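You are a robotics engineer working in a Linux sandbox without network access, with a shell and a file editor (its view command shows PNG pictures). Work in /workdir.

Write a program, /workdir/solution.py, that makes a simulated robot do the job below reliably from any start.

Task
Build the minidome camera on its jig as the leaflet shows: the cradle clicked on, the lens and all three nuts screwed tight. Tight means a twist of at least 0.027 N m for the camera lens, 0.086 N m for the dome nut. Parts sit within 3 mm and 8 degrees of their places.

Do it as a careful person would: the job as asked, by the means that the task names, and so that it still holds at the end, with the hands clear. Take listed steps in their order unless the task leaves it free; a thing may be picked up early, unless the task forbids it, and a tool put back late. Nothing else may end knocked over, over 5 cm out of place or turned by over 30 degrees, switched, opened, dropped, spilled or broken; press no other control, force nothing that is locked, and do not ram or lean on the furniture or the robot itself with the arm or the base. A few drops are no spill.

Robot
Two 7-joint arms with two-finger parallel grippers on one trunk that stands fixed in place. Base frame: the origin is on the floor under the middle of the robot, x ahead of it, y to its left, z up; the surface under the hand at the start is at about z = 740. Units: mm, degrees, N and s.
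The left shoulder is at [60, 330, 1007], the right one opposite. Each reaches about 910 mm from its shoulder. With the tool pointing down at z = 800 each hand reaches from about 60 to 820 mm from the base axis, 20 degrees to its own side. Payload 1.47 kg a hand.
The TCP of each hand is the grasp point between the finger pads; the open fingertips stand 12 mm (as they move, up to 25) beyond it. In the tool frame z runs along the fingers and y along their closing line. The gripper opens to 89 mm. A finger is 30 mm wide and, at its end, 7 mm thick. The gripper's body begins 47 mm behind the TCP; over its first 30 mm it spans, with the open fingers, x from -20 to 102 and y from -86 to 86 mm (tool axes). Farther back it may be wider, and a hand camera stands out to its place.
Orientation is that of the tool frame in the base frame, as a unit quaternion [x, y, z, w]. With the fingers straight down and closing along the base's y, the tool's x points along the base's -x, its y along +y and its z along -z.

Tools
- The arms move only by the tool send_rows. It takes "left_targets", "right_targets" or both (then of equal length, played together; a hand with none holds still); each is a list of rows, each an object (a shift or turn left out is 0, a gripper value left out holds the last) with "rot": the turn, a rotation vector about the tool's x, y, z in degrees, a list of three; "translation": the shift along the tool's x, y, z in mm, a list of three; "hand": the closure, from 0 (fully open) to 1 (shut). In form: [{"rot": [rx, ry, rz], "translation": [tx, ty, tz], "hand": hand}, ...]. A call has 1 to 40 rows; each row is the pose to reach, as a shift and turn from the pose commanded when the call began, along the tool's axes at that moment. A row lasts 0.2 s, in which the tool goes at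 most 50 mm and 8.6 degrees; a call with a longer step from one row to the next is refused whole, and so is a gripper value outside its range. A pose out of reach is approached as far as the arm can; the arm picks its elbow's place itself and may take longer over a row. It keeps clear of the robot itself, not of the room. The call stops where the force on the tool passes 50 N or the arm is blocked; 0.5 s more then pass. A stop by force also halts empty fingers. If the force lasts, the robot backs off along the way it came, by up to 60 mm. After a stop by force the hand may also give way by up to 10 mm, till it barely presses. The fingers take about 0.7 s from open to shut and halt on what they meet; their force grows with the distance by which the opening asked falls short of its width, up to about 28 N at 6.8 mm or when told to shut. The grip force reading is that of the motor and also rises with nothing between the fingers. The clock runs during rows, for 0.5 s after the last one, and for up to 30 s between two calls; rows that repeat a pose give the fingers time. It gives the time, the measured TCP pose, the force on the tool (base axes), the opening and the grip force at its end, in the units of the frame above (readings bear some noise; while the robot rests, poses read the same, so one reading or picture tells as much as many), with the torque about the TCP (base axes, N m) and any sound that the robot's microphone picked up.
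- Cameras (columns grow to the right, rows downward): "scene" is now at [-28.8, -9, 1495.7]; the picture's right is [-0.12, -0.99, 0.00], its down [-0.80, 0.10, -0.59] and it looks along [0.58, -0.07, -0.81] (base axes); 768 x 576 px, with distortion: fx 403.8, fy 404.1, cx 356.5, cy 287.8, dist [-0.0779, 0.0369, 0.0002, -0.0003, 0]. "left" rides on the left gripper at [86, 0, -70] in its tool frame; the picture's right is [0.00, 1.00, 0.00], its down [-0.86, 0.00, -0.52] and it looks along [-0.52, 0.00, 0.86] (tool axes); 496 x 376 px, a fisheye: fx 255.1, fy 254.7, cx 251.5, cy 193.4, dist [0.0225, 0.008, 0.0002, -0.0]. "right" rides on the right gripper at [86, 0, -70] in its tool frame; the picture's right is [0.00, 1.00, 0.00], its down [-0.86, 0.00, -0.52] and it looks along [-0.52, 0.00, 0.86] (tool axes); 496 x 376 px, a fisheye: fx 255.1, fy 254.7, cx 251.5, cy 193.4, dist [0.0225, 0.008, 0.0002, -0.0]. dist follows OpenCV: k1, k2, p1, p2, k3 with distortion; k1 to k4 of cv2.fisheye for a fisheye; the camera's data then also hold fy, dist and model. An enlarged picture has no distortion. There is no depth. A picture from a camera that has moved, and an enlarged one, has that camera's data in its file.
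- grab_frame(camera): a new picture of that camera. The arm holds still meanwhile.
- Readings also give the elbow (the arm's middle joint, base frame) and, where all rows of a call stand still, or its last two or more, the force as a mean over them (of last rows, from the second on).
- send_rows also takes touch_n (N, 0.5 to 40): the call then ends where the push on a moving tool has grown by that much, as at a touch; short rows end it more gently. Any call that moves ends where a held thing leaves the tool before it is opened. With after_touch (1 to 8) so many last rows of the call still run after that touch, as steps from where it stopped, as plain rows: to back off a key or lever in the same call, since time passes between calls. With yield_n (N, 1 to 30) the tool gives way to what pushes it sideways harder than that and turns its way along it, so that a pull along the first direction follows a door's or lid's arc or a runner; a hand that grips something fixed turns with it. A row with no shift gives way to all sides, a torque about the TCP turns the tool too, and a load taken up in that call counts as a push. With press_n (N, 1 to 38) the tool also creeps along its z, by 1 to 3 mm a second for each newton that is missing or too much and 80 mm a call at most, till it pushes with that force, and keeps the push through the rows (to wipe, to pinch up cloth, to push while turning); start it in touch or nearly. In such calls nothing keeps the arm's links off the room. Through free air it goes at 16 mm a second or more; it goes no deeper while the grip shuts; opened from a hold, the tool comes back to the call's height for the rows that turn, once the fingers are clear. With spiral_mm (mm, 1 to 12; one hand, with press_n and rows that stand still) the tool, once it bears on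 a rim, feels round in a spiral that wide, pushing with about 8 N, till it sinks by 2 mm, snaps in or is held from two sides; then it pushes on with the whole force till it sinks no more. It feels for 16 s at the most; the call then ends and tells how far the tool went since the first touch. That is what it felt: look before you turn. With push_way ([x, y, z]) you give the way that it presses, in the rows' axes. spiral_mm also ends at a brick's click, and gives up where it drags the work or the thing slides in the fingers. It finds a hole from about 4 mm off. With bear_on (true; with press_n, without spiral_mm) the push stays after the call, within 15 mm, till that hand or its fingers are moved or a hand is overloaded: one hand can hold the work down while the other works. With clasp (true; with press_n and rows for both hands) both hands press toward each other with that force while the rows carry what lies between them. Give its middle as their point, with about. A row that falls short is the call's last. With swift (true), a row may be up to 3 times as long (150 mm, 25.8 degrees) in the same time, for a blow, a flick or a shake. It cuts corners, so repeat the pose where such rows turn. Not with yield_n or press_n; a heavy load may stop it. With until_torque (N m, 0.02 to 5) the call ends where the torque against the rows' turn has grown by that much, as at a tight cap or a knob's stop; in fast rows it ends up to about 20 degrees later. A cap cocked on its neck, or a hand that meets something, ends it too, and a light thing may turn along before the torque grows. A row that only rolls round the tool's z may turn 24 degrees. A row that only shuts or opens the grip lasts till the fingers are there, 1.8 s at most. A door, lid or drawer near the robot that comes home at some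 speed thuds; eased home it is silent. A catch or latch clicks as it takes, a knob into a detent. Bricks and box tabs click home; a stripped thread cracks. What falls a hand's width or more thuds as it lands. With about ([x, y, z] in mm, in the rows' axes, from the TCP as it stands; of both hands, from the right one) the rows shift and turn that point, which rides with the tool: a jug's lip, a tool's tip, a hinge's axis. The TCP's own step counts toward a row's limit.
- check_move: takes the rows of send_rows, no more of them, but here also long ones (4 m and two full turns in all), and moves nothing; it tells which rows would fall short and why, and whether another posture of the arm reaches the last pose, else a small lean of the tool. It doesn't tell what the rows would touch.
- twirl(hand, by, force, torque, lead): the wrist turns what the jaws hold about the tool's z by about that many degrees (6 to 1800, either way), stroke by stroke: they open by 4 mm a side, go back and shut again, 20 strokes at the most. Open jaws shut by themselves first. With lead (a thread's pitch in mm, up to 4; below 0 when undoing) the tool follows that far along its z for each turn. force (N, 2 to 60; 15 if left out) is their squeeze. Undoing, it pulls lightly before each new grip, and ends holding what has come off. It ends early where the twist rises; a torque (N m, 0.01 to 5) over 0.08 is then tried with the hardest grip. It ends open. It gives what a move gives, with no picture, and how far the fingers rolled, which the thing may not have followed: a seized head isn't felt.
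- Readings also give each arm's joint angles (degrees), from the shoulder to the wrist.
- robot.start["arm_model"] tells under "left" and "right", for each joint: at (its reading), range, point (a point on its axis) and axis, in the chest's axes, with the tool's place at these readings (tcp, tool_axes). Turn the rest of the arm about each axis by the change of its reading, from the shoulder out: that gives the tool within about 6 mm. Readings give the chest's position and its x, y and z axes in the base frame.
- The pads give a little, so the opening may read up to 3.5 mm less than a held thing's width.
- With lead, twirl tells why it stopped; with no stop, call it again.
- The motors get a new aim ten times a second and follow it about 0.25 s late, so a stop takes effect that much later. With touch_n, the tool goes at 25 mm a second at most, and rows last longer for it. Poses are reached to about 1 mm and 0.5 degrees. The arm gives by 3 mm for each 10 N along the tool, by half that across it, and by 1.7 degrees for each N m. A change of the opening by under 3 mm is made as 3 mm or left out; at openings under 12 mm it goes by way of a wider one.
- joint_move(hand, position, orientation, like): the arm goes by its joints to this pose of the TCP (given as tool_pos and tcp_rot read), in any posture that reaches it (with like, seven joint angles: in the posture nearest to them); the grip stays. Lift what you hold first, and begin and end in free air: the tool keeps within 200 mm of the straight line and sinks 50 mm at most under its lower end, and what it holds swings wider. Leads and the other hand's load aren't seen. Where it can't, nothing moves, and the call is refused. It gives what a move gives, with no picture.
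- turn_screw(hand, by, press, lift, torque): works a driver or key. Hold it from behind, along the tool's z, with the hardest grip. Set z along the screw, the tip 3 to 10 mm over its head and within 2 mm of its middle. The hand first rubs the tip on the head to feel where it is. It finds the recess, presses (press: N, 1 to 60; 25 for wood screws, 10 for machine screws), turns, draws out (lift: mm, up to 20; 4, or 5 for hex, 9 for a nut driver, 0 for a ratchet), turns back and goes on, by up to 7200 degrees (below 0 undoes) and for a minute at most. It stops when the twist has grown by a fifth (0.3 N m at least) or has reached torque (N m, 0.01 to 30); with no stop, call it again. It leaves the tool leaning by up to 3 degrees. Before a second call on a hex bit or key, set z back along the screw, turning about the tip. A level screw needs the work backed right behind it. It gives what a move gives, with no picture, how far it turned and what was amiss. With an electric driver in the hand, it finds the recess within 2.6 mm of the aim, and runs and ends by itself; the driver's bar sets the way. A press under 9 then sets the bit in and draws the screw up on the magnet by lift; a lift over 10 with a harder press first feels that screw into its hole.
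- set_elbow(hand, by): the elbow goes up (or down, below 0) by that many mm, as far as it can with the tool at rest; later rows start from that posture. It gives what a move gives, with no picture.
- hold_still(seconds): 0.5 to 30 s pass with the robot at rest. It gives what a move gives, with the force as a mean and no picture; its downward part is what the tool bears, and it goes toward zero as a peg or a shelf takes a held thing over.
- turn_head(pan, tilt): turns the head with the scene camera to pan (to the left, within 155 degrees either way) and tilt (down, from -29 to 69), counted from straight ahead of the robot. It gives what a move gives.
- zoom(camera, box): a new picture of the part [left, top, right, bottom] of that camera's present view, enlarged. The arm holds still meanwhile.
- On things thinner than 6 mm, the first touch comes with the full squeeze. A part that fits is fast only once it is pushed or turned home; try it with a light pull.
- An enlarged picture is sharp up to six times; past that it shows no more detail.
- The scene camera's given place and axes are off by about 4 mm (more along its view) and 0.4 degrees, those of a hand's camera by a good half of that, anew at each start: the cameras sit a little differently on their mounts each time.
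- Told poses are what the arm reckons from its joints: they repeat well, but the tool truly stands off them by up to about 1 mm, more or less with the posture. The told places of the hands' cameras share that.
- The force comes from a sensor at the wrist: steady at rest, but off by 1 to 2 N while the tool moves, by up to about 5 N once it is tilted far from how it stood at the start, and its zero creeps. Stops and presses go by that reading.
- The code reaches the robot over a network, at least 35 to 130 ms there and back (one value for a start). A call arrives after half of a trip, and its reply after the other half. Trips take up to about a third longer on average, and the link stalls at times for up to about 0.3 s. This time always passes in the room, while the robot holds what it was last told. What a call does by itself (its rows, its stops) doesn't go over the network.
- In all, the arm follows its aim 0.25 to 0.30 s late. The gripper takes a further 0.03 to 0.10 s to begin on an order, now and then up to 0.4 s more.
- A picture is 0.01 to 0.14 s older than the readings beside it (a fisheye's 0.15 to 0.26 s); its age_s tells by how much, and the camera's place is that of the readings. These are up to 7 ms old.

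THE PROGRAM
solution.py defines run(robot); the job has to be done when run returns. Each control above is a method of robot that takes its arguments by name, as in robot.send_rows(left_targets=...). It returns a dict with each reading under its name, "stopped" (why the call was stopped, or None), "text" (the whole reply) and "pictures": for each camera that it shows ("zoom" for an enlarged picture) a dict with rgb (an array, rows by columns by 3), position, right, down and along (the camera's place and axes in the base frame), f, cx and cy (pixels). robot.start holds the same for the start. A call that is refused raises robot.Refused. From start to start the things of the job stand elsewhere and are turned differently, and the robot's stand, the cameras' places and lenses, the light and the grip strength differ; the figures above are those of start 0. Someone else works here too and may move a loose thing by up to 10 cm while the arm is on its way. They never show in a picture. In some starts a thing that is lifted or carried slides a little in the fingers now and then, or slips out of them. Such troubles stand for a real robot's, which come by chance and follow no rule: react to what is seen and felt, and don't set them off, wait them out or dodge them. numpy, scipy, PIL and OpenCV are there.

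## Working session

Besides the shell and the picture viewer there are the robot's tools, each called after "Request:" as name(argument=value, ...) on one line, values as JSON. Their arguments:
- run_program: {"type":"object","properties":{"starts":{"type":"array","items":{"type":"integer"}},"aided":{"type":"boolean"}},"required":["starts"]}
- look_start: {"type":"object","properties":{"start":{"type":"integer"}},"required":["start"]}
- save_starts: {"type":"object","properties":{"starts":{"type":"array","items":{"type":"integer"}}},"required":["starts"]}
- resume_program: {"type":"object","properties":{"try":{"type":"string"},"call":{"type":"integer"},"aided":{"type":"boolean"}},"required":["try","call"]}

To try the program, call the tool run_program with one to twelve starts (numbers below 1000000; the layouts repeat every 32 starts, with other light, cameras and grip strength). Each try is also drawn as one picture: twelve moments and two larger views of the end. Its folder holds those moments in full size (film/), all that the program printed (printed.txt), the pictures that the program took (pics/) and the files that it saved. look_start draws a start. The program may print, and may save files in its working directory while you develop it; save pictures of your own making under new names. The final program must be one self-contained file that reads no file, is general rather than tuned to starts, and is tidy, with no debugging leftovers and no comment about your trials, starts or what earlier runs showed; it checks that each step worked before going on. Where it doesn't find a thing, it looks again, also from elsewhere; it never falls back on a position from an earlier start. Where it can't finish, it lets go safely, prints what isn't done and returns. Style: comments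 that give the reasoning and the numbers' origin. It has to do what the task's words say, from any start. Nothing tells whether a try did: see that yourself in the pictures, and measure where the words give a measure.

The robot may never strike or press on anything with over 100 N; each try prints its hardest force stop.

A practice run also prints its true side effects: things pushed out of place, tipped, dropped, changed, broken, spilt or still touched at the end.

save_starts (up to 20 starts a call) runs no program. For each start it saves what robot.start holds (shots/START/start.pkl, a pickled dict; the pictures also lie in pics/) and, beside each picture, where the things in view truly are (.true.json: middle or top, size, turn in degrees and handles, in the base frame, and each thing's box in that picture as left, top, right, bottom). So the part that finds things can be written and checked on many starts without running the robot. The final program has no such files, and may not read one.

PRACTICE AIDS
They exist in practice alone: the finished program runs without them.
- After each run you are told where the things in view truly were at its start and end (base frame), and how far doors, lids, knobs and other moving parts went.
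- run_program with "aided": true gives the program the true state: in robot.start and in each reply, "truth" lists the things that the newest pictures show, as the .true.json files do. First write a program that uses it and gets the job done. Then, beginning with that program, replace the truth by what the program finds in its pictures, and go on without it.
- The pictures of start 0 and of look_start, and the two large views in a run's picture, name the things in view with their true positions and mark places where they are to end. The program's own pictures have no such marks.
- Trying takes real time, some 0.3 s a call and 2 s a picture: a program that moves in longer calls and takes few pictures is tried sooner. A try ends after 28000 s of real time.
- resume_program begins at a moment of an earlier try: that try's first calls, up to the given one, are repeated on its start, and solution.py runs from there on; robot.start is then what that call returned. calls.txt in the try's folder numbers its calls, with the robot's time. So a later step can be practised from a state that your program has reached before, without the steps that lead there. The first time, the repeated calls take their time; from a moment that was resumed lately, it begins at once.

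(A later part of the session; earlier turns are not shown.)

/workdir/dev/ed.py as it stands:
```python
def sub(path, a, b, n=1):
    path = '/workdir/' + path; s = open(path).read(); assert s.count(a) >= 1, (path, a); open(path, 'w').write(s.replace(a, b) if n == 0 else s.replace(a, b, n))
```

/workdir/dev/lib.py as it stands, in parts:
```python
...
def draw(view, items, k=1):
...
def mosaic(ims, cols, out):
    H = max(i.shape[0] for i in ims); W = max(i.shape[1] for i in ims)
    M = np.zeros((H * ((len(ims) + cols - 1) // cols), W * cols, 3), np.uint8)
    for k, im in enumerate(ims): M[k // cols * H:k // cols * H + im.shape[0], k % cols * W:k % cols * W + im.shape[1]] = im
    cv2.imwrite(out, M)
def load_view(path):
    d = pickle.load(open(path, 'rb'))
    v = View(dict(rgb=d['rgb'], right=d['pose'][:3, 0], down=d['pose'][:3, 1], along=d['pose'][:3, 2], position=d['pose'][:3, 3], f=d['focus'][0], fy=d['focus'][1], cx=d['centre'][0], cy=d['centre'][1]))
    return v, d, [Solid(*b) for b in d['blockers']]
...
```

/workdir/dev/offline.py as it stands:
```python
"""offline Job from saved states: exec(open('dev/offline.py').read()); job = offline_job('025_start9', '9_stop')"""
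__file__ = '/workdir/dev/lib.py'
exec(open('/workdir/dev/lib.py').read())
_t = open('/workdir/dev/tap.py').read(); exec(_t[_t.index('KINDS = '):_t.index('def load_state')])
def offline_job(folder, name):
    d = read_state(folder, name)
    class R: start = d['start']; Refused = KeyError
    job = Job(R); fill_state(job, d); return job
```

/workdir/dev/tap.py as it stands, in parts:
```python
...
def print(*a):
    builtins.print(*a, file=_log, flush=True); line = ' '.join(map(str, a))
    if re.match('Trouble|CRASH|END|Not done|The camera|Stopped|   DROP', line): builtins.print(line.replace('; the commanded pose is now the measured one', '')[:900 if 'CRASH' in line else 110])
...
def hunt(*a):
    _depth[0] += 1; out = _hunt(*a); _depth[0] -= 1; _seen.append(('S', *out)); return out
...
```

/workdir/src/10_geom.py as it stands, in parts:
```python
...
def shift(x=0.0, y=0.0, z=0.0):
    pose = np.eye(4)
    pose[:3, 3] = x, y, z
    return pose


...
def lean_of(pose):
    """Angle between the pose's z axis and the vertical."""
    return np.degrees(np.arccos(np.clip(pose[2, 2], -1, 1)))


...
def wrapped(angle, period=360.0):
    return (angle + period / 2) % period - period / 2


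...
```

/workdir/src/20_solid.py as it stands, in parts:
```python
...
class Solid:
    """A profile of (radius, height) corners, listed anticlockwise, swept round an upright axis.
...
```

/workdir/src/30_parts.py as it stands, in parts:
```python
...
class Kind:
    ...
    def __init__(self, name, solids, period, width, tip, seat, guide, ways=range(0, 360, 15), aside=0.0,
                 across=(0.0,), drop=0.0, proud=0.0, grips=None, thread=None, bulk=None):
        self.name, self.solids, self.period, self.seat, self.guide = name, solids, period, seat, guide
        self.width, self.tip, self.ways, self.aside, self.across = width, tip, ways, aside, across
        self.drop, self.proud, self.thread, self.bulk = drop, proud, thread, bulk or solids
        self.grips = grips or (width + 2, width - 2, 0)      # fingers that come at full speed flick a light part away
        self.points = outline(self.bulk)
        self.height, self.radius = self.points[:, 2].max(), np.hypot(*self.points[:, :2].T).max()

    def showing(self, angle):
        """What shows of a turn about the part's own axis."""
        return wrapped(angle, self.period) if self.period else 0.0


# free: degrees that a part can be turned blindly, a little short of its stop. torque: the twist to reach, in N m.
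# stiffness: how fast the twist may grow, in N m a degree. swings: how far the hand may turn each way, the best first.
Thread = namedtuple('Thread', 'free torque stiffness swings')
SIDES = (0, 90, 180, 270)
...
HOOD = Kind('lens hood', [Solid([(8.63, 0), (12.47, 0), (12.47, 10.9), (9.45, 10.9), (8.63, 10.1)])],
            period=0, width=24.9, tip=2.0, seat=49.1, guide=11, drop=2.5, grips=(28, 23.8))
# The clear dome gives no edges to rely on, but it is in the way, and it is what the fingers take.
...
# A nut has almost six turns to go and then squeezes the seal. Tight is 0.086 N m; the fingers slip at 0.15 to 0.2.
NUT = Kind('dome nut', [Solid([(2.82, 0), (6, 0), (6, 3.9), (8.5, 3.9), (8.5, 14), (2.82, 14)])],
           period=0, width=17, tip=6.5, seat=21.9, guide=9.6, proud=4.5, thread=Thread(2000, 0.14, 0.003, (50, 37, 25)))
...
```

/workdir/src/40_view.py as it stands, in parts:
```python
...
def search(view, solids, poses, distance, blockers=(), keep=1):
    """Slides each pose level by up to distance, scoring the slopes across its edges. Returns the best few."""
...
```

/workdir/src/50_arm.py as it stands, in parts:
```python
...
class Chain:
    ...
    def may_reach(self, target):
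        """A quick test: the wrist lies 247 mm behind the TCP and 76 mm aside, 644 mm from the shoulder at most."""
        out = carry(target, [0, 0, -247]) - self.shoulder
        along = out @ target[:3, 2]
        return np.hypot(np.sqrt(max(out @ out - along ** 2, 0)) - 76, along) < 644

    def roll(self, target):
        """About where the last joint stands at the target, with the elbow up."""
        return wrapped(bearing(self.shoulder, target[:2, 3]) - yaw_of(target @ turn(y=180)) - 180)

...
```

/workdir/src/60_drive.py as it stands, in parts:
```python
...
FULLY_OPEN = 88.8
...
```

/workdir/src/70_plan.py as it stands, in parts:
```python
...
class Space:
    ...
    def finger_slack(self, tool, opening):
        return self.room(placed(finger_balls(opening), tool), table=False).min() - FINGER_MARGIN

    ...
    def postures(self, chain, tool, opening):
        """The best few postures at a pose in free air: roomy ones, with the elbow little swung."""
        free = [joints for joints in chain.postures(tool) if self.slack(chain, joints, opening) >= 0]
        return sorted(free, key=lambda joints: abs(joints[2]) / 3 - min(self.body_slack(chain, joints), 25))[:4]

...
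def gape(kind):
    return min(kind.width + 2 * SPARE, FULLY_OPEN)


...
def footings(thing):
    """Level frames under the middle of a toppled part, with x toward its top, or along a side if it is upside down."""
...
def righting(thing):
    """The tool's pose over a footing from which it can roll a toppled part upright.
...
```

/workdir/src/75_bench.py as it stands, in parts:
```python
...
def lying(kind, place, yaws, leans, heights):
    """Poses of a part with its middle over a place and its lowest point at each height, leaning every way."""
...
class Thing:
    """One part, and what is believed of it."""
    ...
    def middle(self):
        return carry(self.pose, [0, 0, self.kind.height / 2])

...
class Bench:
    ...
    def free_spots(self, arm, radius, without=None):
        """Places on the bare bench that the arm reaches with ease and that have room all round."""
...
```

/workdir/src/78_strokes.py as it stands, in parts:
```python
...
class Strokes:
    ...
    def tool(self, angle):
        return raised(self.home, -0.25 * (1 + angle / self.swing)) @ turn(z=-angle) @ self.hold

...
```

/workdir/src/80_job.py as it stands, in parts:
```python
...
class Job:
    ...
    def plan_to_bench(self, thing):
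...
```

```bash
cd /workdir && grep -n -E "^==|see |plan|Trouble|DROP|stock|lowered" runs/042_start47/log.txt | cut -c1-200 | awk '/== mount nut/{f=1} f' | head -90
```

```text
512:== mount nut after call 436 t 592 real 725
513:   plan right tilt 0 0.1s yaw -165 -> 180 goal [701.5  -39.26 773.9 ] [ 17.   0.  -0. 134.  -0.  46.   2.] 
516:      see 439 nut loose ok [ 472.3  -206.08  740.  ] moved [-0.16  0.16  0.    0.  ] | L 0.88 z+0.5 F 0.89 z+0.4 l0.4 | 0.1s
518:      see 441 nut loose ok [ 472.08 -206.05  740.  ] moved [-0.22  0.04  0.    0.  ] | L 0.85 z+0.4 F 0.86 z+0.4 l0.0 | 0.1s
522:   DROP dome nut at [ 574.05 -131.92  781.  ] 6 13
524:Trouble: dropped on purpose
529:   stock nut(553,-148) nut(549,-258) nut(798,34)  wall -485
530:   plan right tilt 0 0.1s yaw 45 -> 180 goal [701.5  -39.26 773.9 ] [ 20.  16.  -0. 112.   0.  51. 156.] 
533:      see 461 nut loose ok [ 552.94 -147.63  740.  ] moved [0.24 0.78 0.   0.  ] | L 0.91 z+0.4 F 0.91 z+0.5 l0.2 | 0.1s
535:      see 463 nut loose ok [ 553.28 -147.68  740.  ] moved [ 0.34 -0.05  0.    0.  ] | L 0.82 z+0.1 F 0.81 z+0.1 l0.1 | 0.1s
539:   DROP dome nut at [649.19 -77.52 837.  ] 13 20
541:Trouble: dropped on purpose
545:   stock nut(549,-258) nut(798,34) nut(636,-170)  wall -485
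546:   plan right tilt 0 0.1s yaw -75 -> 0 goal [701.5  -39.26 773.9 ] [  8.  11.  -0. 120.   0.  49. -96.] 
549:      see 482 nut loose ok [ 549.07 -257.62  740.  ] moved [0.18 0.18 0.   0.  ] | L 0.80 z+0.5 F 0.81 z+0.5 l0.0 | 0.1s
551:      see 484 nut loose ok [ 549.26 -257.95  740.  ] moved [ 0.19 -0.33  0.    0.  ] | L 0.86 z+0.3 F 0.85 z+0.3 l0.1 | 0.1s
556:      see 489 nut held ok [701.62 -39.37 797.9 ] moved [0.36 0.11 0.   0.  ] | L 0.82 z+0.4 F 0.78 z+0.3 l0.2 | 0.1s
561:      lowered to 4.6
565:      see 496 nut set ok [702.71 -38.55 778.4 ] moved [-0.08 -0.43  0.    0.  ] | L 0.77 z+0.3 F 0.77 z+0.3 l0.0 | 0.2s
567:== screw nut False after call 497 t 662 real 839
568:== mount nut after call 497 t 662 real 839
569:   plan left tilt 24 0.1s yaw 165 -> 120 goal [621.95   8.93 773.9 ] [24. 48. -1. 72. -4. 36. 10.] 
573:      see 501 nut loose ok [796.91  34.7  740.  ] moved [-0.99  0.56  0.    0.  ] | L 0.97 z+1.2 F 0.97 z+1.2 l0.4 | 0.1s
575:      see 503 nut loose ok [797.21  34.5  740.  ] moved [ 0.3 -0.2  0.   0. ] | L 0.84 z+2.0 F 0.83 z+2.0 l0.1 | 0.1s
579:   DROP dome nut at [709.58  21.72 781.  ] 5 10
581:Trouble: dropped on purpose
586:   stock nut(636,-170) nut(743,27)  wall -485
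587:   plan right tilt 0 0.1s yaw 105 -> 120 goal [621.95   8.93 773.9 ] [16. 30. -0. 93.  0. 58. 91.] 
590:      see 523 nut loose ok [ 638.77 -171.26  740.  ] moved [ 3.03 -1.3   0.    0.  ] | L 0.70 z-2.7 F 0.71 z-3.2 l0.8 S 0.72 z-3.2 l0.8 S 0.74 z-3.3 l0.8 S 0.43 z+8.4 l87.2 S 0.67 z+14.6 l179.0 | 
592:      see 525 nut loose ok [ 639.11 -172.25  740.  ] moved [ 0.34 -0.99  0.    0.  ] | L 0.60 z-3.4 F 0.65 z-3.6 l0.6 S 0.64 z-3.6 l0.6 S 0.55 z+0.2 l6.0 S 0.42 z+9.5 l90.4 S 0.67 z+15.2 l178.7 | 
597:      see 530 nut held ok ASKEW 0.5 [620.89  11.48 793.31] moved [-1.47  2.31 -4.09  0.  ] | L 0.59 z-4.1 F 0.61 z-4.1 l0.4 S 0.51 z+1.4 l5.8 | 0.3s
601:      lowered to -2.0
605:      see 536 nut set ok ASKEW 8.8 [620.48   7.55 774.67] moved [ 0.22 -1.58 -3.73 -0.  ] | L 0.16 z+3.8 F 0.18 z+3.1 l2.0 S 0.53 z-3.7 l8.8 | 0.9s
607:   plan left tilt 0 0.1s yaw 121 -> 61 goal [520.  60. 740.] [ 34.  49.  -1.  54.  -6.  83. -25.] 
611:      see 541 nut loose ok ASKEW 12.1 [621.74   7.36 776.13] moved [ 1.26 -0.19  1.46  0.54] | L 0.55 z+1.2 F 0.66 z+1.5 l4.5 S 0.47 z-4.1 l8.4 S 0.57 z+1.5 l9.4 S 0.51 z+7.4 l61.9 S 0.71 z+13.8 l
613:      see 543 nut loose MISSING ASKEW 12.1 [621.74   7.36 776.13] moved [0. 0. 0. 0.] | L 0.38 z-0.5 F 0.44 z-0.7 l1.2 S 0.41 z-0.3 l11.6 S 0.46 z+1.2 l41.0 S 0.39 z+6.9 l77.1 S 0.46 z+14.7 l167.7
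614:Trouble: the dome nut is not where it was
619:   stock nut(743,27) MISSING wall -484
620:   plan left tilt 8 0.1s yaw -179 -> 121 goal [620.25   9.13 773.9 ] [26. 59. -1. 45. -3. 69. 27.] 
623:      see 559 nut loose MISSING [743.38  26.74 740.  ] moved [0. 0. 0. 0.] | L 0.38 z-4.0 F 0.40 z-4.1 l0.5 S 0.39 z+16.5 l0.7 S 0.49 z-2.0 l10.4 S 0.59 z+40.8 l68.9 S 0.41 z+11.7 l174.5 | 2.7s
624:Trouble: the dome nut is not where it was
628:   stock nut?(743,27) MISSING wall -485
631:      see 574 nut loose ok ASKEW 91.0 [734.74  26.46 748.7 ] moved [-8.64 -0.28  8.7   0.  ] | L 0.51 z+1.1 F 0.50 z+0.4 l1.4 S 0.53 z+2.8 l3.5 S 0.60 z-0.2 l32.8 S 0.92 z+10.5 l91.0 | 3.2s
632:   plan left tilt 99 0.1s yaw -173 -> 135 goal [515.05  64.95 748.73] [26. 59. -1. 44. -4. 70. 34.] 
635:      see 577 nut loose ok ASKEW 90.3 [734.78  26.19 748.56] moved [ 0.05 -0.27 -0.14 -0.62] | L 0.78 z+1.8 F 0.84 z+1.2 l0.9 | 0.2s
637:      see 579 nut loose ok ASKEW 90.3 [734.32  25.97 748.54] moved [-0.46 -0.22 -0.02 -0.08] | L 0.82 z+2.2 F 0.83 z+2.1 l0.1 | 0.3s
641:Trouble: the fingers met something at the dome nut
646:   stock nut?(743,27) MISSING wall -485
649:      see 598 nut loose ok ASKEW 89.3 [735.04  26.15 748.43] moved [ 0.71  0.18 -0.11  0.51] | L 0.77 z-1.1 F 0.81 z+1.0 l1.1 | 0.2s
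650:   plan left tilt 97 0.1s yaw -173 -> 135 goal [515.05  64.95 748.43] [26. 60. -1. 44. -4. 70. 34.] 
653:      see 601 nut loose ok ASKEW 90.3 [734.73  26.16 748.55] moved [-0.31  0.02  0.12 -0.46] | L 0.69 z-1.1 F 0.83 z+1.1 l1.1 | 0.2s
654:   plan left tilt 98 0.1s yaw -173 -> 135 goal [515.05  64.95 748.55] [26. 59. -1. 44. -4. 69. 34.] 
657:      see 604 nut loose ok ASKEW 90.2 [734.79  26.15 748.53] moved [ 0.06 -0.01 -0.02  0.01] | L 0.85 z+0.5 F 0.86 z+0.2 l0.1 | 0.2s
659:      see 606 nut loose ok ASKEW 90.3 [734.43  25.77 748.55] moved [-0.36 -0.39  0.01 -0.02] | L 0.81 z+1.5 F 0.83 z+1.5 l0.1 | 0.3s
663:Trouble: the fingers met something at the dome nut
668:   stock nut?(743,27) MISSING wall -485
671:      see 625 nut loose ok ASKEW 90.6 [734.96  26.52 748.63] moved [0.54 0.75 0.09 0.22] | L 0.82 z+0.2 F 0.84 z+0.4 l0.4 | 0.2s
672:   plan left tilt 99 0.1s yaw -173 -> -135 goal [515.05  55.05 748.63] [26. 59. -1. 44. -4. 70. 34.] 
675:      see 628 nut loose ok ASKEW 90.1 [734.88  26.29 748.51] moved [-0.09 -0.23 -0.13 -0.25] | L 0.86 z+0.9 F 0.87 z-0.7 l0.6 | 0.2s
677:      see 630 nut loose ok ASKEW 90.2 [734.21  25.56 748.54] moved [-0.67 -0.73  0.03  0.01] | L 0.83 z+2.5 F 0.83 z+2.5 l0.1 | 0.3s
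681:Trouble: the fingers met something at the dome nut
686:   stock nut?(743,27) MISSING wall -485
689:      see 649 nut loose ok ASKEW 90.2 [734.69  26.19 748.52] moved [ 0.48  0.63 -0.02 -0.04] | L 0.88 z+0.6 F 0.88 z+0.6 l0.1 | 0.2s
690:   plan left tilt 98 0.1s yaw -173 -> 180 goal [513.    60.   748.52] [26. 59. -1. 45. -4. 69. 34.] 
693:      see 652 nut loose ok ASKEW 90.3 [734.97  26.07 748.55] moved [ 0.28 -0.12  0.03  0.05] | L 0.84 z+0.3 F 0.84 z+0.9 l0.1 | 0.3s
695:      see 654 nut loose ok ASKEW 90.3 [734.66  25.99 748.55] moved [-0.31 -0.07 -0.   -0.04] | L 0.82 z+1.5 F 0.82 z+1.5 l0.0 | 0.3s
699:Trouble: the fingers met something at the dome nut
704:   stock nut?(743,27) MISSING wall -485
707:      see 673 nut loose ok ASKEW 90.2 [734.83  26.1  748.53] moved [ 0.17  0.1  -0.02  0.03] | L 0.88 z+0.0 F 0.88 z+0.0 l0.1 | 0.2s
708:   plan left tilt 98 0.1s yaw -173 -> 180 goal [513.    60.   748.53] [26. 59. -1. 44. -4. 70. 34.] 
711:      see 676 nut loose ok ASKEW 90.2 [734.79  26.18 748.53] moved [-0.04  0.08  0.   -0.08] | L 0.87 z+0.1 F 0.86 z+0.3 l0.1 | 0.3s
713:      see 678 nut loose ok ASKEW 90.2 [734.4   25.64 748.54] moved [-0.4  -0.55  0.01  0.06] | L 0.79 z+2.0 F 0.79 z+2.0 l0.1 | 0.3s
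717:Trouble: the fingers met something at the dome nut
722:   stock nut?(743,27) MISSING wall -485
725:      see 697 nut loose ok ASKEW 90.1 [734.69  26.25 748.49] moved [ 0.3   0.61 -0.05  0.03] | L 0.87 z+0.3 F 0.89 z+0.3 l0.2 | 0.2s
726:   plan left tilt 98 0.1s yaw -173 -> 180 goal [513.    60.   748.49] [26. 59. -1. 45. -4. 69. 34.] 
729:      see 700 nut loose ok ASKEW 90.3 [735.02  26.06 748.55] moved [ 0.33 -0.19  0.05 -0.06] | L 0.87 z-0.1 F 0.85 z+1.1 l0.2 | 0.2s
731:      see 702 nut loose ok ASKEW 90.3 [734.67  25.97 748.55] moved [-0.35 -0.09  0.01 -0.01] | L 0.80 z+1.6 F 0.80 z+1.6 l0.0 | 0.3s
742:      lowered to -0.3
748:   stock nut(521,58) MISSING wall -485
749:   plan right tilt 0 0.1s yaw -134 -> -59 goal [620.25   9.13 773.9 ] [40. 31. -0. 91.  0. 58. -6.] 
752:      see 729 nut loose ok ASKEW 90.4 [513.92  58.08 748.54] moved [-7.35 -0.24  8.54 -0.  ] | L 0.37 z-4.2 F 0.35 z-4.2 l2.2 S 0.42 z+9.2 l5.2 S 0.44 z+16.1 l27.8 S 0.84 z+9.3 l90.4 | 1.1s
753:   plan left tilt 75 0.0s yaw 180 -> 180 goal [509.54  60.   742.08] [26. 35.  0. 83.  7. 75. 24.] 
757:      see 733 nut loose ok ASKEW 90.4 [514.77  58.4  748.59] moved [0.86 0.31 0.05 0.06] | L 0.84 z+0.4 F 0.84 z+0.4 l0.1 | 0.1s
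759:      see 735 nut loose ok ASKEW 90.4 [514.23  58.2  748.59] moved [-0.54 -0.2   0.    0.  ] | L 0.81 z+0.8 F 0.73 z+0.4 l0.6 | 0.1s
769:      lowered to 0.6
775:   stock nut(508,60) MISSING wall -485
776:   plan right tilt 0 0.1s yaw -134 -> -59 goal [620.25   9.13 773.9 ] [41. 29. -0. 94.  0. 57. -5.] 
779:      see 761 nut loose ok [507.8   58.98 740.  ] moved [ 0.27 -0.86  0.    0.  ] | L 0.88 z+0.6 F 0.88 z+0.6 l0.3 | 0.1s
781:      see 763 nut loose ok [507.97  59.28 740.  ] moved [0.17 0.31 0.   0.  ] | L 0.85 z+0.2 F 0.85 z+0.2 l0.1 | 0.1s
```

```bash
cd /workdir && ls runs/042_start32/*.pkl | grep -v '/v' ; ls runs/042_start32/v7* | head; cat > /tmp/d1.py <<'E'
exec(open('dev/offline.py').read())
job = offline_job('042_start32', '11_nut')
b=job.bench
v,d,bl=load_view('runs/042_start32/v712_nut.pkl')
t=Thing(NUT,d['at'],level=False); b.loose=[t]
print(t.pose, footings(t)[0], b.wall)
space=b.space(t)
f=footings(t)[0]; tool=f@righting(t)
print('finger',space.finger_slack(tool,gape(NUT)))
for arm in job.arms:
    print(arm.side, arm.chain.may_reach(tool), arm.chain.roll(tool), len(arm.chain.postures(tool@shift(z=-100))), len(space.postures(arm.chain, tool@shift(z=-100), FULLY_OPEN)))
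print(b.free_spots(job.right, 8.5, t))
p=job.plan_to_bench(t); print(p.hold, p.goal)
E
python3 /tmp/d1.py
```

```text
runs/042_start32/state_0_base.pkl
runs/042_start32/state_10_nut.pkl
runs/042_start32/state_11_nut.pkl
runs/042_start32/state_1_ring.pkl
runs/042_start32/state_2_board.pkl
runs/042_start32/state_3_cradle.pkl
runs/042_start32/state_4_block.pkl
runs/042_start32/state_5_lens.pkl
runs/042_start32/state_6_ir.pkl
runs/042_start32/state_7_hood.pkl
runs/042_start32/state_8_cover.pkl
runs/042_start32/state_9_nut.pkl
runs/042_start32/v707_nut.pkl
runs/042_start32/v710_nut.pkl
runs/042_start32/v712_nut.pkl
runs/042_start32/v738_nut.pkl
runs/042_start32/v741_nut.pkl
runs/042_start32/v743_nut.pkl
runs/042_start32/v769_nut.pkl
runs/042_start32/v772_nut.pkl
runs/042_start32/v774_nut.pkl
[[   0.     -0.      1.    653.31]
 [  -0.87   -0.5    -0.   -220.23]
 [   0.5    -0.87   -0.    748.55]
 [   0.      0.      0.      1.  ]] [[   1.      0.      0.    660.31]
 [  -0.      1.      0.   -220.24]
 [   0.      0.      1.    740.  ]
 [   0.      0.      0.      1.  ]] -481.0
finger 64.31110776608763
right True 10.248422084819367 0 0
left False -41.94803269292453 0 0
[array([380., 200.]), array([380., 140.]), array([380.,  80.]), array([380.,  20.]), array([440., 180.]), array([380., -40.]), array([ 380., -280.]), array([440., 120.]), array([ 380., -100.]), array([ 660., -280.]), array([ 380., -220.]), array([ 380., -160.]), array([440.,  60.]), array([440.,   0.]), array([440., -60.]), array([ 440., -280.]), array([500., 120.]), array([ 600., -280.]), array([ 660., -220.]), array([ 500., -280.]), array([ 440., -120.]), array([ 440., -220.]), array([500.,  60.]), array([500.,   0.]), array([500., -60.]), array([ 600., -220.])]
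[[  0.     0.87  -0.5   10.1 ]
 [ -0.     0.5    0.87 -17.58]
 [  1.    -0.     0.     6.91]
 [  0.     0.     0.     1.  ]] [[   0.     -0.      1.    653.  ]
 [  -0.87   -0.5    -0.   -220.  ]
 [   0.5    -0.87   -0.    748.55]
 [   0.      0.      0.      1.  ]]
```

```bash
cd /workdir && sed -n 632,643p runs/042_start47/log.txt | cut -c1-220; sed -n 726,745p runs/042_start47/log.txt | cut -c1-220; sed -n 781,830p runs/042_start47/log.txt | cut -c1-200; python3 - <<'E'
import re,glob,numpy as np
z=[]
for f in glob.glob('/workdir/runs/0[34]*/log.txt')+glob.glob('/workdir/runs/0[34]*/printed.txt'):
    for l in open(f):
        m=re.search(r'see \d+ (\w+) loose ok \[.*\| L ([\d.]+) z([+-][\d.]+)',l)
        if m: z.append((m[1],float(m[2]),float(m[3]),f[14:26]))
for k in sorted(set(a[0] for a in z)):
    v=np.array([a[2] for a in z if a[0]==k]); print(k,len(v),np.percentile(v,[0,2,10,50,90,100]))
E
```

```text
   plan left tilt 99 0.1s yaw -173 -> 135 goal [515.05  64.95 748.73] [26. 59. -1. 44. -4. 70. 34.] 
  575   764s l joint_move  dq 1 -> [728.9, 26.2, 869.3] F[0.4, 0.7, -0.1] Tz-0.010 w88.9/0 
  576   766s l 1 rows hand 0.65  -> [728.8, 25.3, 869.5] F[0.3, 0.5, -0.1] Tz0.000 w30.7/0 
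      see 577 nut loose ok ASKEW 90.3 [734.78  26.19 748.56] moved [ 0.05 -0.27 -0.14 -0.62] | L 0.78 z+1.8 F 0.84 z+1.2 l0.9 | 0.2s
  578   767s l 4 rows  -> [740.3, 26.5, 786.8] F[0.3, 0.3, -0.1] Tz0.000 w30.7/0 
      see 579 nut loose ok ASKEW 90.3 [734.32  25.97 748.54] moved [-0.46 -0.22 -0.02 -0.08] | L 0.82 z+2.2 F 0.83 z+2.1 l0.1 | 0.3s
  580   768s l 1 rows  -> [740.5, 26.2, 781.6] F[0.2, 0.7, -0.1] Tz-0.010 w30.7/0 
  581   770s l 4 rows {'touch_n': 6} -> [740.5, 26.4, 779.4] F[-0.8, 1.0, 1.0] Tz0.010 w30.7/1 stopped in row 3 (left hand): TOUCH
  582   771s l 4 rows {'touch_n': 6} -> [740.5, 26.3, 779.4] F[-0.7, 1.6, 0.9] Tz0.000 w30.7/1 stopped in row 3 (left hand): TOUCH
Trouble: the fingers met something at the dome nut
  583   772s l 1 rows hand 0.59  -> [740.6, 26.2, 779.4] F[0.1, 0.4, -0.1] Tz0.000 w36.9/0 
  584   773s l 2 rows  -> [740.4, 26.6, 865.0] F[-0.1, 0.6, -0.6] Tz-0.010 w36.9/0 
   plan left tilt 98 0.1s yaw -173 -> 180 goal [513.    60.   748.49] [26. 59. -1. 45. -4. 69. 34.] 
  698   872s l joint_move  dq 1 -> [728.8, 25.8, 869.6] F[0.1, 0.5, -0.5] Tz0.000 w88.4/0 
  699   874s l 1 rows hand 0.65  -> [728.7, 25.8, 869.5] F[0.1, 0.4, -0.4] Tz0.000 w31.2/0 
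      see 700 nut loose ok ASKEW 90.3 [735.02  26.06 748.55] moved [ 0.33 -0.19  0.05 -0.06] | L 0.87 z-0.1 F 0.85 z+1.1 l0.2 | 0.2s
  701   875s l 4 rows  -> [741.0, 26.8, 786.3] F[0.4, 0.6, -0.4] Tz0.010 w31.2/0 
      see 702 nut loose ok ASKEW 90.3 [734.67  25.97 748.55] moved [-0.35 -0.09  0.01 -0.01] | L 0.80 z+1.6 F 0.80 z+1.6 l0.0 | 0.3s
  703   876s l 1 rows  -> [741.0, 26.7, 781.5] F[0.1, 0.4, 0.1] Tz0.000 w31.2/0 
  704   878s l 4 rows {'touch_n': 6} -> [741.3, 26.6, 778.9] F[-0.8, 1.3, 0.3] Tz0.020 w31.7/0 stopped in row 4 (left hand): TOUCH
  705   879s l 4 rows {'touch_n': 6} -> [743.1, 26.3, 771.5] F[1.3, 0.5, 1.1] Tz-0.010 w31.2/0 
  706   880s l 1 rows hand 0.79  -> [742.9, 26.1, 771.2] F[0.1, 0.5, -0.1] Tz0.000 w19.2/0 
  707   882s l 6 rows {'touch_n': 3} -> [743.8, 26.3, 768.0] F[0.7, 0.5, 0.5] Tz0.010 w19.2/0 stopped in row 4 (left hand): TOUCH
  708   883s l 4 rows {'touch_n': 3} -> [743.7, 26.1, 768.0] F[0.1, 0.6, 0.7] Tz0.000 w19.2/0 stopped in row 4 (left hand): TOUCH
  709   884s l 3 rows hand 1.00  -> [743.6, 26.1, 768.0] F[0.5, 0.4, 0.3] Tz0.010 w16.9/17 
  710   888s l 12 rows  -> [522.7, 58.6, 777.2] F[0.2, 0.4, -0.3] Tz0.010 w16.9/17 
  711   890s l 10 rows {'touch_n': 4.0} -> [522.8, 58.2, 767.7] F[0.4, 0.5, 0.3] Tz0.000 w16.9/17 stopped in row 9 (left hand): TOUCH
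  712   891s l 3 rows {'touch_n': 4.0} -> [522.7, 58.2, 767.7] F[0.4, 0.4, 0.2] Tz0.010 w16.9/17 stopped in row 3 (left hand): TOUCH
      lowered to -0.3
  713   892s l 1 rows hand 0.65  -> [522.7, 58.2, 767.7] F[0.3, 0.6, 0.0] Tz0.000 w30.7/0 
  714   894s l 4 rows  -> [523.2, 58.4, 790.6] F[0.4, 0.6, -0.2] Tz0.000 w30.7/0 
  715   895s l 2 rows  -> [522.1, 58.7, 865.2] F[0.0, 0.8, -0.6] Tz0.000 w30.7/0 
      see 763 nut loose ok [507.97  59.28 740.  ] moved [0.17 0.31 0.   0.  ] | L 0.85 z+0.2 F 0.85 z+0.2 l0.1 | 0.1s
  764   941s r 1 rows  -> [507.6, 59.1, 782.5] F[0.0, 0.1, 0.0] Tz0.010 w30.4/0 
  765   943s r 4 rows {'touch_n': 6} -> [507.9, 59.3, 772.1] F[0.1, 0.2, 0.0] Tz0.010 w30.4/0 
  766   944s r 3 rows hand 1.00  -> [507.9, 59.3, 772.1] F[0.2, 0.0, 0.1] Tz0.020 w16.9/22 
  767   948s r 15 rows  -> [620.8, 8.7, 830.3] F[0.0, 0.1, -0.1] Tz0.010 w16.9/22 
      see 768 nut held ok [620.84   8.53 798.2 ] moved [ 0.19 -0.21  0.    0.  ] | L 0.69 z+0.3 F 0.72 z+0.9 l0.5 | 0.1s
      sight 768 closed [648.74 -38.44 752.  ] moved [ 0.77 -1.22 -0.15] rise 0.43 sup 0.41
  769   950s r 3 rows  -> [621.9, 8.3, 820.1] F[-0.6, -0.1, 2.3] Tz0.000 w16.9/22 
  770   951s r 11 rows {'touch_n': 4.0} -> [621.4, 8.9, 819.6] F[0.3, 0.3, 1.3] Tz0.010 w16.9/22 stopped in row 4 (right hand): TOUCH
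  771   953s r 11 rows {'touch_n': 4.0} -> [621.3, 9.0, 819.4] F[0.2, 0.1, 1.5] Tz0.010 w16.9/22 stopped in row 4 (right hand): TOUCH
      lowered to 13.4
  772   954s r 5 rows  -> [621.0, 7.7, 831.0] F[0.1, 0.2, -0.1] Tz0.000 w16.9/21 
      see 773 nut held ok [621.15   7.42 798.9 ] moved [-0.   -0.15  0.    0.  ] | L 0.58 z+0.4 F 0.77 z+0.2 l2.3 | 0.1s
      sight 773 closed [648.86 -38.38 752.  ] moved [ 0.12  0.06 -0.03] rise 0.46 sup 0.42
  774   956s r 3 rows  -> [621.3, 8.5, 820.3] F[-0.1, 0.1, 0.4] Tz0.010 w16.9/21 
  775   958s r 11 rows {'touch_n': 4.0} -> [621.5, 9.2, 819.4] F[0.0, -0.1, 1.3] Tz0.010 w16.9/21 stopped in row 4 (right hand): TOUCH
  776   959s r 11 rows {'touch_n': 4.0} -> [621.4, 9.2, 819.4] F[0.3, 0.1, 1.3] Tz0.010 w16.9/21 stopped in row 4 (right hand): TOUCH
      lowered to 13.4
  777   960s r 3 rows  -> [621.1, 8.3, 820.0] F[0.1, 0.8, 1.5] Tz0.010 w16.9/22 
  778   961s r 1 rows  -> [621.9, 8.1, 820.0] F[-0.5, 0.3, 1.2] Tz0.010 w16.9/21 
  779   962s r 11 rows {'touch_n': 4.0} -> [622.3, 8.7, 819.5] F[0.1, 0.3, 1.4] Tz0.010 w16.9/21 stopped in row 4 (right hand): TOUCH
  780   964s r 11 rows {'touch_n': 4.0} -> [622.4, 9.0, 819.3] F[0.2, 0.0, 1.4] Tz0.010 w16.9/21 stopped in row 4 (right hand): TOUCH
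      lowered to 13.3
  781   965s r 3 rows  -> [622.3, 8.2, 819.9] F[0.5, 0.7, 1.6] Tz0.010 w16.9/22 
  782   966s r 1 rows  -> [621.4, 9.0, 820.2] F[0.4, -0.1, 1.1] Tz0.010 w16.9/21 
  783   967s r 11 rows {'touch_n': 4.0} -> [621.4, 9.8, 819.3] F[0.2, -0.1, 1.3] Tz0.010 w16.9/21 stopped in row 4 (right hand): TOUCH
  784   968s r 11 rows {'touch_n': 4.0} -> [621.4, 9.9, 819.2] F[0.1, -0.2, 1.2] Tz0.010 w16.9/21 stopped in row 4 (right hand): TOUCH
      lowered to 13.2
  785   970s r 3 rows  -> [621.4, 9.2, 819.9] F[0.4, 0.3, 1.8] Tz0.010 w16.9/21 
  786   970s r 1 rows  -> [620.3, 8.4, 820.2] F[-0.3, 0.4, 1.8] Tz0.000 w16.9/20 
  787   972s r 11 rows {'touch_n': 4.0} -> [620.1, 9.0, 819.1] F[0.2, 0.2, 1.6] Tz0.010 w16.9/21 stopped in row 4 (right hand): TOUCH
  788   973s r 11 rows {'touch_n': 4.0} -> [620.1, 9.1, 819.0] F[0.2, 0.1, 1.4] Tz0.000 w16.9/22 stopped in row 4 (right hand): TOUCH
      lowered to 13.0
  789   974s r 3 rows  -> [620.1, 8.4, 819.8] F[0.6, 0.5, 1.8] Tz0.000 w16.9/21 
  790   975s r 1 rows  -> [620.5, 8.0, 819.8] F[-0.7, 1.2, 2.8] Tz0.000 w16.9/21 
  791   977s r 11 rows {'touch_n': 4.0} -> [621.5, 8.1, 819.3] F[0.2, 0.4, 1.7] Tz0.010 w16.9/21 stopped in row 5 (right hand): TOUCH
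  792   978s r 11 rows {'touch_n': 4.0} -> [621.3, 7.7, 819.5] F[0.2, 0.9, 1.7] Tz0.010 w16.9/21 stopped in row 4 (right hand): TOUCH
      lowered to 13.5
  793   979s r 3 rows  -> [621.3, 7.6, 819.6] F[0.0, 0.8, 1.9] Tz0.000 w16.9/21 
  794   980s r 1 rows  -> [623.0, 7.9, 819.8] F[-0.6, 0.1, 1.6] Tz0.000 w16.9/21 
  795   981s r 11 rows {'touch_n': 4.0} -> [622.9, 8.4, 819.3] F[0.1, 0.0, 1.4] Tz0.010 w16.9/22 stopped in row 4 (right hand): TOUCH
  796   983s r 11 rows {'touch_n': 4.0} -> [623.1, 8.7, 819.0] F[0.3, -0.1, 1.3] Tz0.010 w16.9/21 stopped in row 4 (right hand): TOUCH
      lowered to 13.0
  797   984s r 3 rows  -> [623.1, 8.8, 819.1] F[0.4, 0.0, 1.3] Tz0.010 w16.9/21 
  798   985s r 1 rows  -> [622.0, 9.8, 819.6] F[0.6, -0.2, 1.0] Tz0.000 w16.9/21 
  799   986s r 11 rows {'touch_n': 4.0} -> [622.2, 10.0, 819.1] F[0.5, -0.2, 1.2] Tz0.000 w16.9/21 stopped in row 4 (right hand): TOUCH
      lowered to 13.1
  800   987s r 3 rows  -> [622.2, 10.1, 819.3] F[0.3, -0.1, 1.3] Tz0.010 w16.9/20 
  801   988s r 1 rows  -> [620.2, 10.3, 819.8] F[0.7, -0.2, 1.2] Tz0.010 w16.9/20 
  802   989s r 11 rows {'touch_n': 4.0} -> [620.4, 10.8, 818.9] F[0.4, -0.4, 1.4] Tz0.010 w16.9/21 stopped in row 4 (right hand): TOUCH
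base 41 [-4.9  -1.06  0.    0.2   0.5   0.6 ]
block 40 [0.2   0.434 0.5   0.9   1.21  1.5  ]
board 42 [-23.9   -6.68  -1.6   -0.9    0.57   3.1 ]
cover 24 [-0.1   -0.008  0.33   0.65   0.9    1.3  ]
cradle 54 [-4.8   -0.188  0.03   0.5    0.87   1.3  ]
hood 31 [-2.7 -0.9  0.5  0.8  1.1  1.5]
ir 30 [0.3 0.3 0.4 0.8 1.2 1.2]
lens 37 [-8.9  -7.82  0.02  1.    1.64  2.1 ]
nut 101 [-3.4 -2.4  0.2  0.6  1.3  2. ]
ring 34 [-0.4   -0.334 -0.2    0.2    0.7    0.8  ]
```

```bash
cd /workdir && cat dev/ed.py && cp -r src /tmp/src_042 && cat > /tmp/e1.py <<'E'
exec(open('dev/ed.py').read())
# parts
sub('src/30_parts.py', """across=(0.0,), drop=0.0, proud=0.0, grips=None, thread=None, bulk=None):""", """across=(0.0,), drop=0.0, proud=0.0, thread=None, bulk=None):""")
sub('src/30_parts.py', """        self.grips = grips or (width + 2, width - 2, 0)      # fingers that come at full speed flick a light part away
""", "")
sub('src/30_parts.py', """        return wrapped(angle, self.period) if self.period else 0.0
""", """        return wrapped(angle, self.period) if self.period else 0.0

    def span(self, hold):
        \"\"\"What the fingers close on from a pose in the part's frame: its height, if they take it end to end.\"\"\"
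        return self.height if abs(hold[2, 1]) > 0.7 else self.width
""")
sub('src/30_parts.py', """guide=11, drop=2.5, grips=(28, 23.8))""", """guide=11, drop=2.5)""")
sub('src/30_parts.py', """[Solid([(2.82, 0), (6, 0), (6, 3.9), (8.5, 3.9), (8.5, 14), (2.82, 14)])]""", """[Solid([(3.8, 0), (6, 0), (6, 3.9), (8.5, 3.9), (8.5, 14), (2.82, 14), (2.82, 1)])]""")
E
python3 /tmp/e1.py; cat > /tmp/d2.py <<'E'
__file__='/workdir/dev/lib.py'
exec(open('dev/lib.py').read())
ims=[]
for n in (523,525,541):
    v,d,bl=load_view('runs/042_start47/v%d_nut.pkl'%n)
    t=Thing(NUT,d['before'])
    for c in (0.7,1.0,1.3):
      for e in (0.7,1.0,1.5):
        S=[Solid([(2.82+c, 0), (6, 0), (6, 3.9), (8.5, 3.9), (8.5, 14), (2.82, 14), (2.82, e)])]
        p,s=hunt(v,S,lying(NUT,t.middle(),[0],[180],[740] if n<530 else [774]),10,bl)
        print(n,c,e,round(s,2),p[:3,3],round(lean_of(p),1))
    p,s=hunt(v,NUT.solids,lying(NUT,t.middle(),[0],[180],[740] if n<530 else [774]),10,bl)
    ims+= [draw(v,[]),draw(v,[(NUT.solids,p,bl)])]
mosaic(ims,2,'pics/a.png')
E
python3 /tmp/d2.py
```

```text
def sub(path, a, b, n=1):
    path = '/workdir/' + path; s = open(path).read(); assert s.count(a) >= 1, (path, a); open(path, 'w').write(s.replace(a, b) if n == 0 else s.replace(a, b, n))
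523 0.7 0.7 0.71 [ 638.61 -170.11  754.88] 179.3
523 0.7 1.0 0.7 [ 638.61 -170.09  754.8 ] 179.2
523 0.7 1.5 0.7 [ 638.61 -170.08  754.8 ] 179.2
523 1.0 0.7 0.61 [ 638.6  -170.05  754.67] 179.1
523 1.0 1.0 0.61 [ 638.59 -170.04  754.63] 179.0
523 1.0 1.5 0.6 [ 638.6  -170.04  754.65] 179.1
523 1.3 0.7 0.6 [ 638.6  -170.06  754.69] 179.1
523 1.3 1.0 0.6 [ 638.6  -170.05  754.66] 179.0
523 1.3 1.5 0.59 [ 638.6  -170.05  754.67] 179.1
525 0.7 0.7 0.76 [ 638.54 -170.06  754.88] 179.0
525 0.7 1.0 0.75 [ 638.59 -170.26  755.14] 178.8
525 0.7 1.5 0.74 [ 638.58 -170.25  755.13] 178.8
525 1.0 0.7 0.59 [ 638.45 -169.73  754.39] 179.4
525 1.0 1.0 0.62 [ 638.6  -170.31  755.21] 178.8
525 1.0 1.5 0.6 [ 638.6 -170.3  755.2] 178.8
525 1.3 0.7 0.59 [ 638.45 -169.74  754.4 ] 179.3
525 1.3 1.0 0.62 [ 638.6  -170.3   755.21] 178.8
525 1.3 1.5 0.59 [ 638.6  -170.29  755.19] 178.8
541 0.7 0.7 0.82 [621.37   8.2  789.46] 178.9
541 0.7 1.0 0.79 [621.44   8.05 789.73] 178.8
541 0.7 1.5 0.78 [621.42   8.09 789.65] 178.9
541 1.0 0.7 0.67 [621.18   8.66 788.6 ] 179.4
541 1.0 1.0 0.66 [621.15   8.71 788.49] 179.4
541 1.0 1.5 0.66 [621.16   8.71 788.5 ] 179.4
541 1.3 0.7 0.65 [621.19   8.64 788.63] 179.4
541 1.3 1.0 0.66 [621.46   7.98 789.86] 178.8
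541 1.3 1.5 0.66 [621.44   8.03 789.76] 178.9
```

View /workdir/pics/a.png

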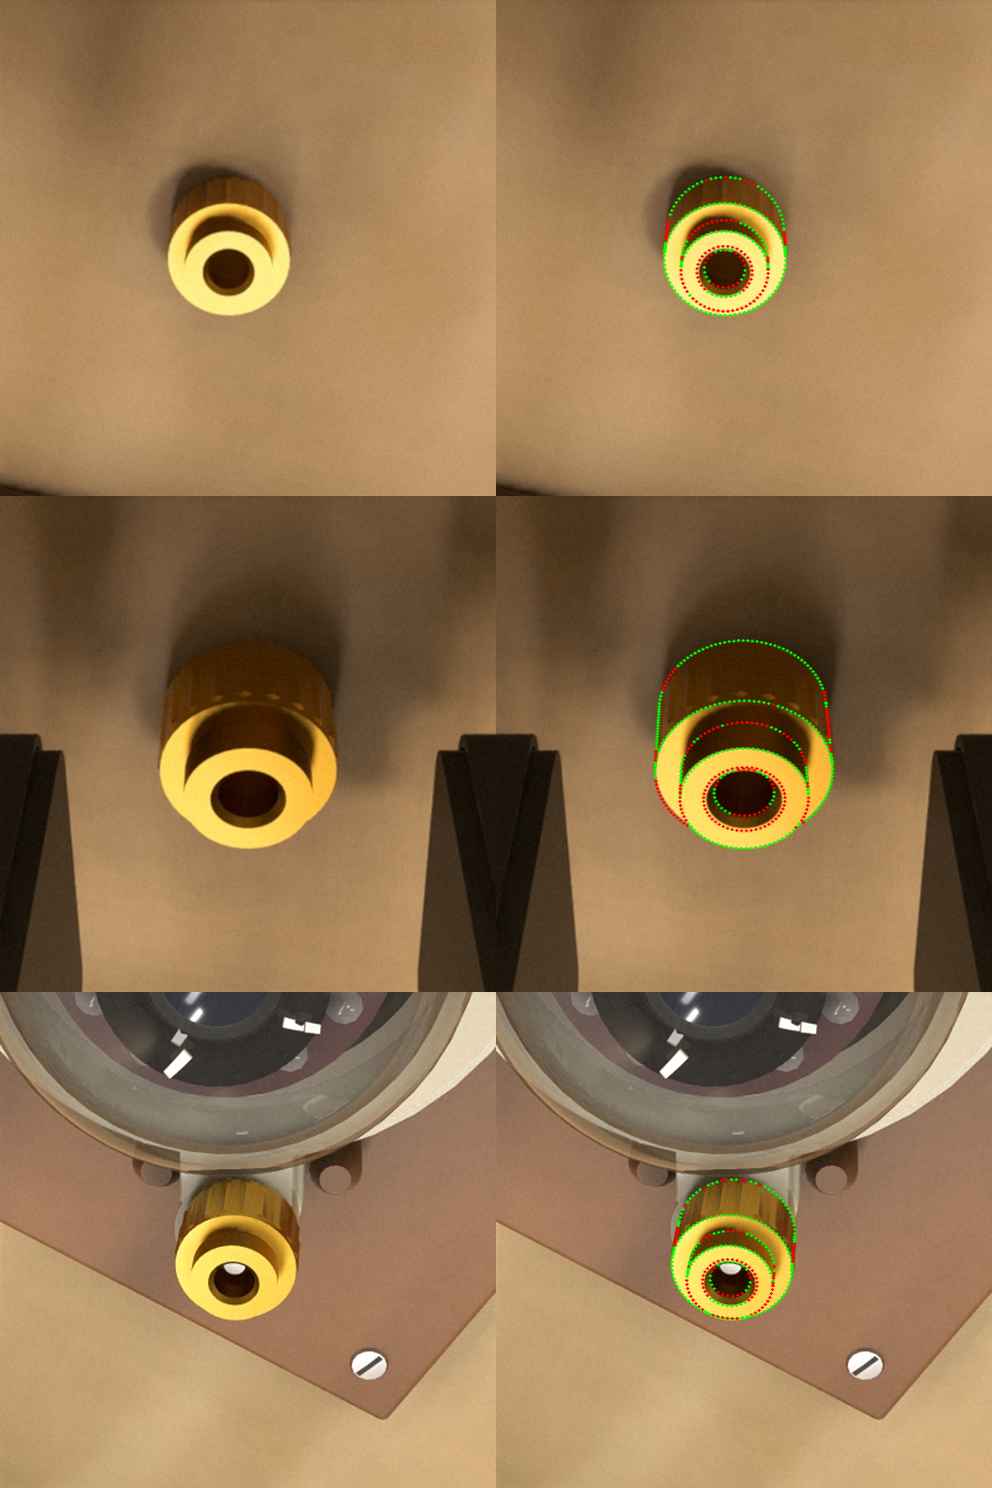

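```bash
cd /workdir && sed -i 's/for c in (0.7,1.0,1.3)/for c in (0.5,0.6,0.7)/; s/for e in (0.7,1.0,1.5)/for e in (0.4,0.6,0.8)/' /tmp/d2.py && python3 /tmp/d2.py
```

```text
523 0.5 0.4 0.65 [ 638.58 -170.02  754.56] 178.9
523 0.5 0.6 0.65 [ 638.59 -170.05  754.66] 179.0
523 0.5 0.8 0.65 [ 638.6  -170.05  754.65] 179.0
523 0.6 0.4 0.67 [ 638.59 -170.04  754.64] 179.1
523 0.6 0.6 0.68 [ 638.6  -170.08  754.76] 179.1
523 0.6 0.8 0.67 [ 638.6  -170.08  754.75] 179.1
523 0.7 0.4 0.72 [ 638.59 -170.05  754.68] 179.1
523 0.7 0.6 0.71 [ 638.6  -170.1   754.83] 179.2
523 0.7 0.8 0.71 [ 638.61 -170.1   754.85] 179.2
525 0.5 0.4 0.64 [ 638.6  -170.29  755.19] 178.7
525 0.5 0.6 0.64 [ 638.44 -169.69  754.32] 179.3
525 0.5 0.8 0.68 [ 638.6 -170.3  755.2] 178.7
525 0.6 0.4 0.71 [ 638.62 -170.34  755.25] 178.7
525 0.6 0.6 0.74 [ 638.62 -170.33  755.24] 178.7
525 0.6 0.8 0.77 [ 638.6  -170.33  755.24] 178.6
525 0.7 0.4 0.73 [ 638.58 -170.24  755.12] 178.8
525 0.7 0.6 0.75 [ 638.56 -170.12  754.96] 179.0
525 0.7 0.8 0.78 [ 638.58 -170.26  755.14] 178.8
541 0.5 0.4 0.68 [621.14   8.75 788.41] 179.3
541 0.5 0.6 0.69 [621.17   8.68 788.56] 179.4
541 0.5 0.8 0.74 [621.45   8.01 789.81] 178.9
541 0.6 0.4 0.72 [621.14   8.75 788.41] 179.3
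541 0.6 0.6 0.74 [621.17   8.68 788.55] 179.3
541 0.6 0.8 0.79 [621.49   7.92 789.96] 178.8
541 0.7 0.4 0.77 [621.17   8.68 788.55] 179.3
541 0.7 0.6 0.78 [621.21   8.58 788.75] 179.3
541 0.7 0.8 0.8 [621.43   8.08 789.68] 178.8
```

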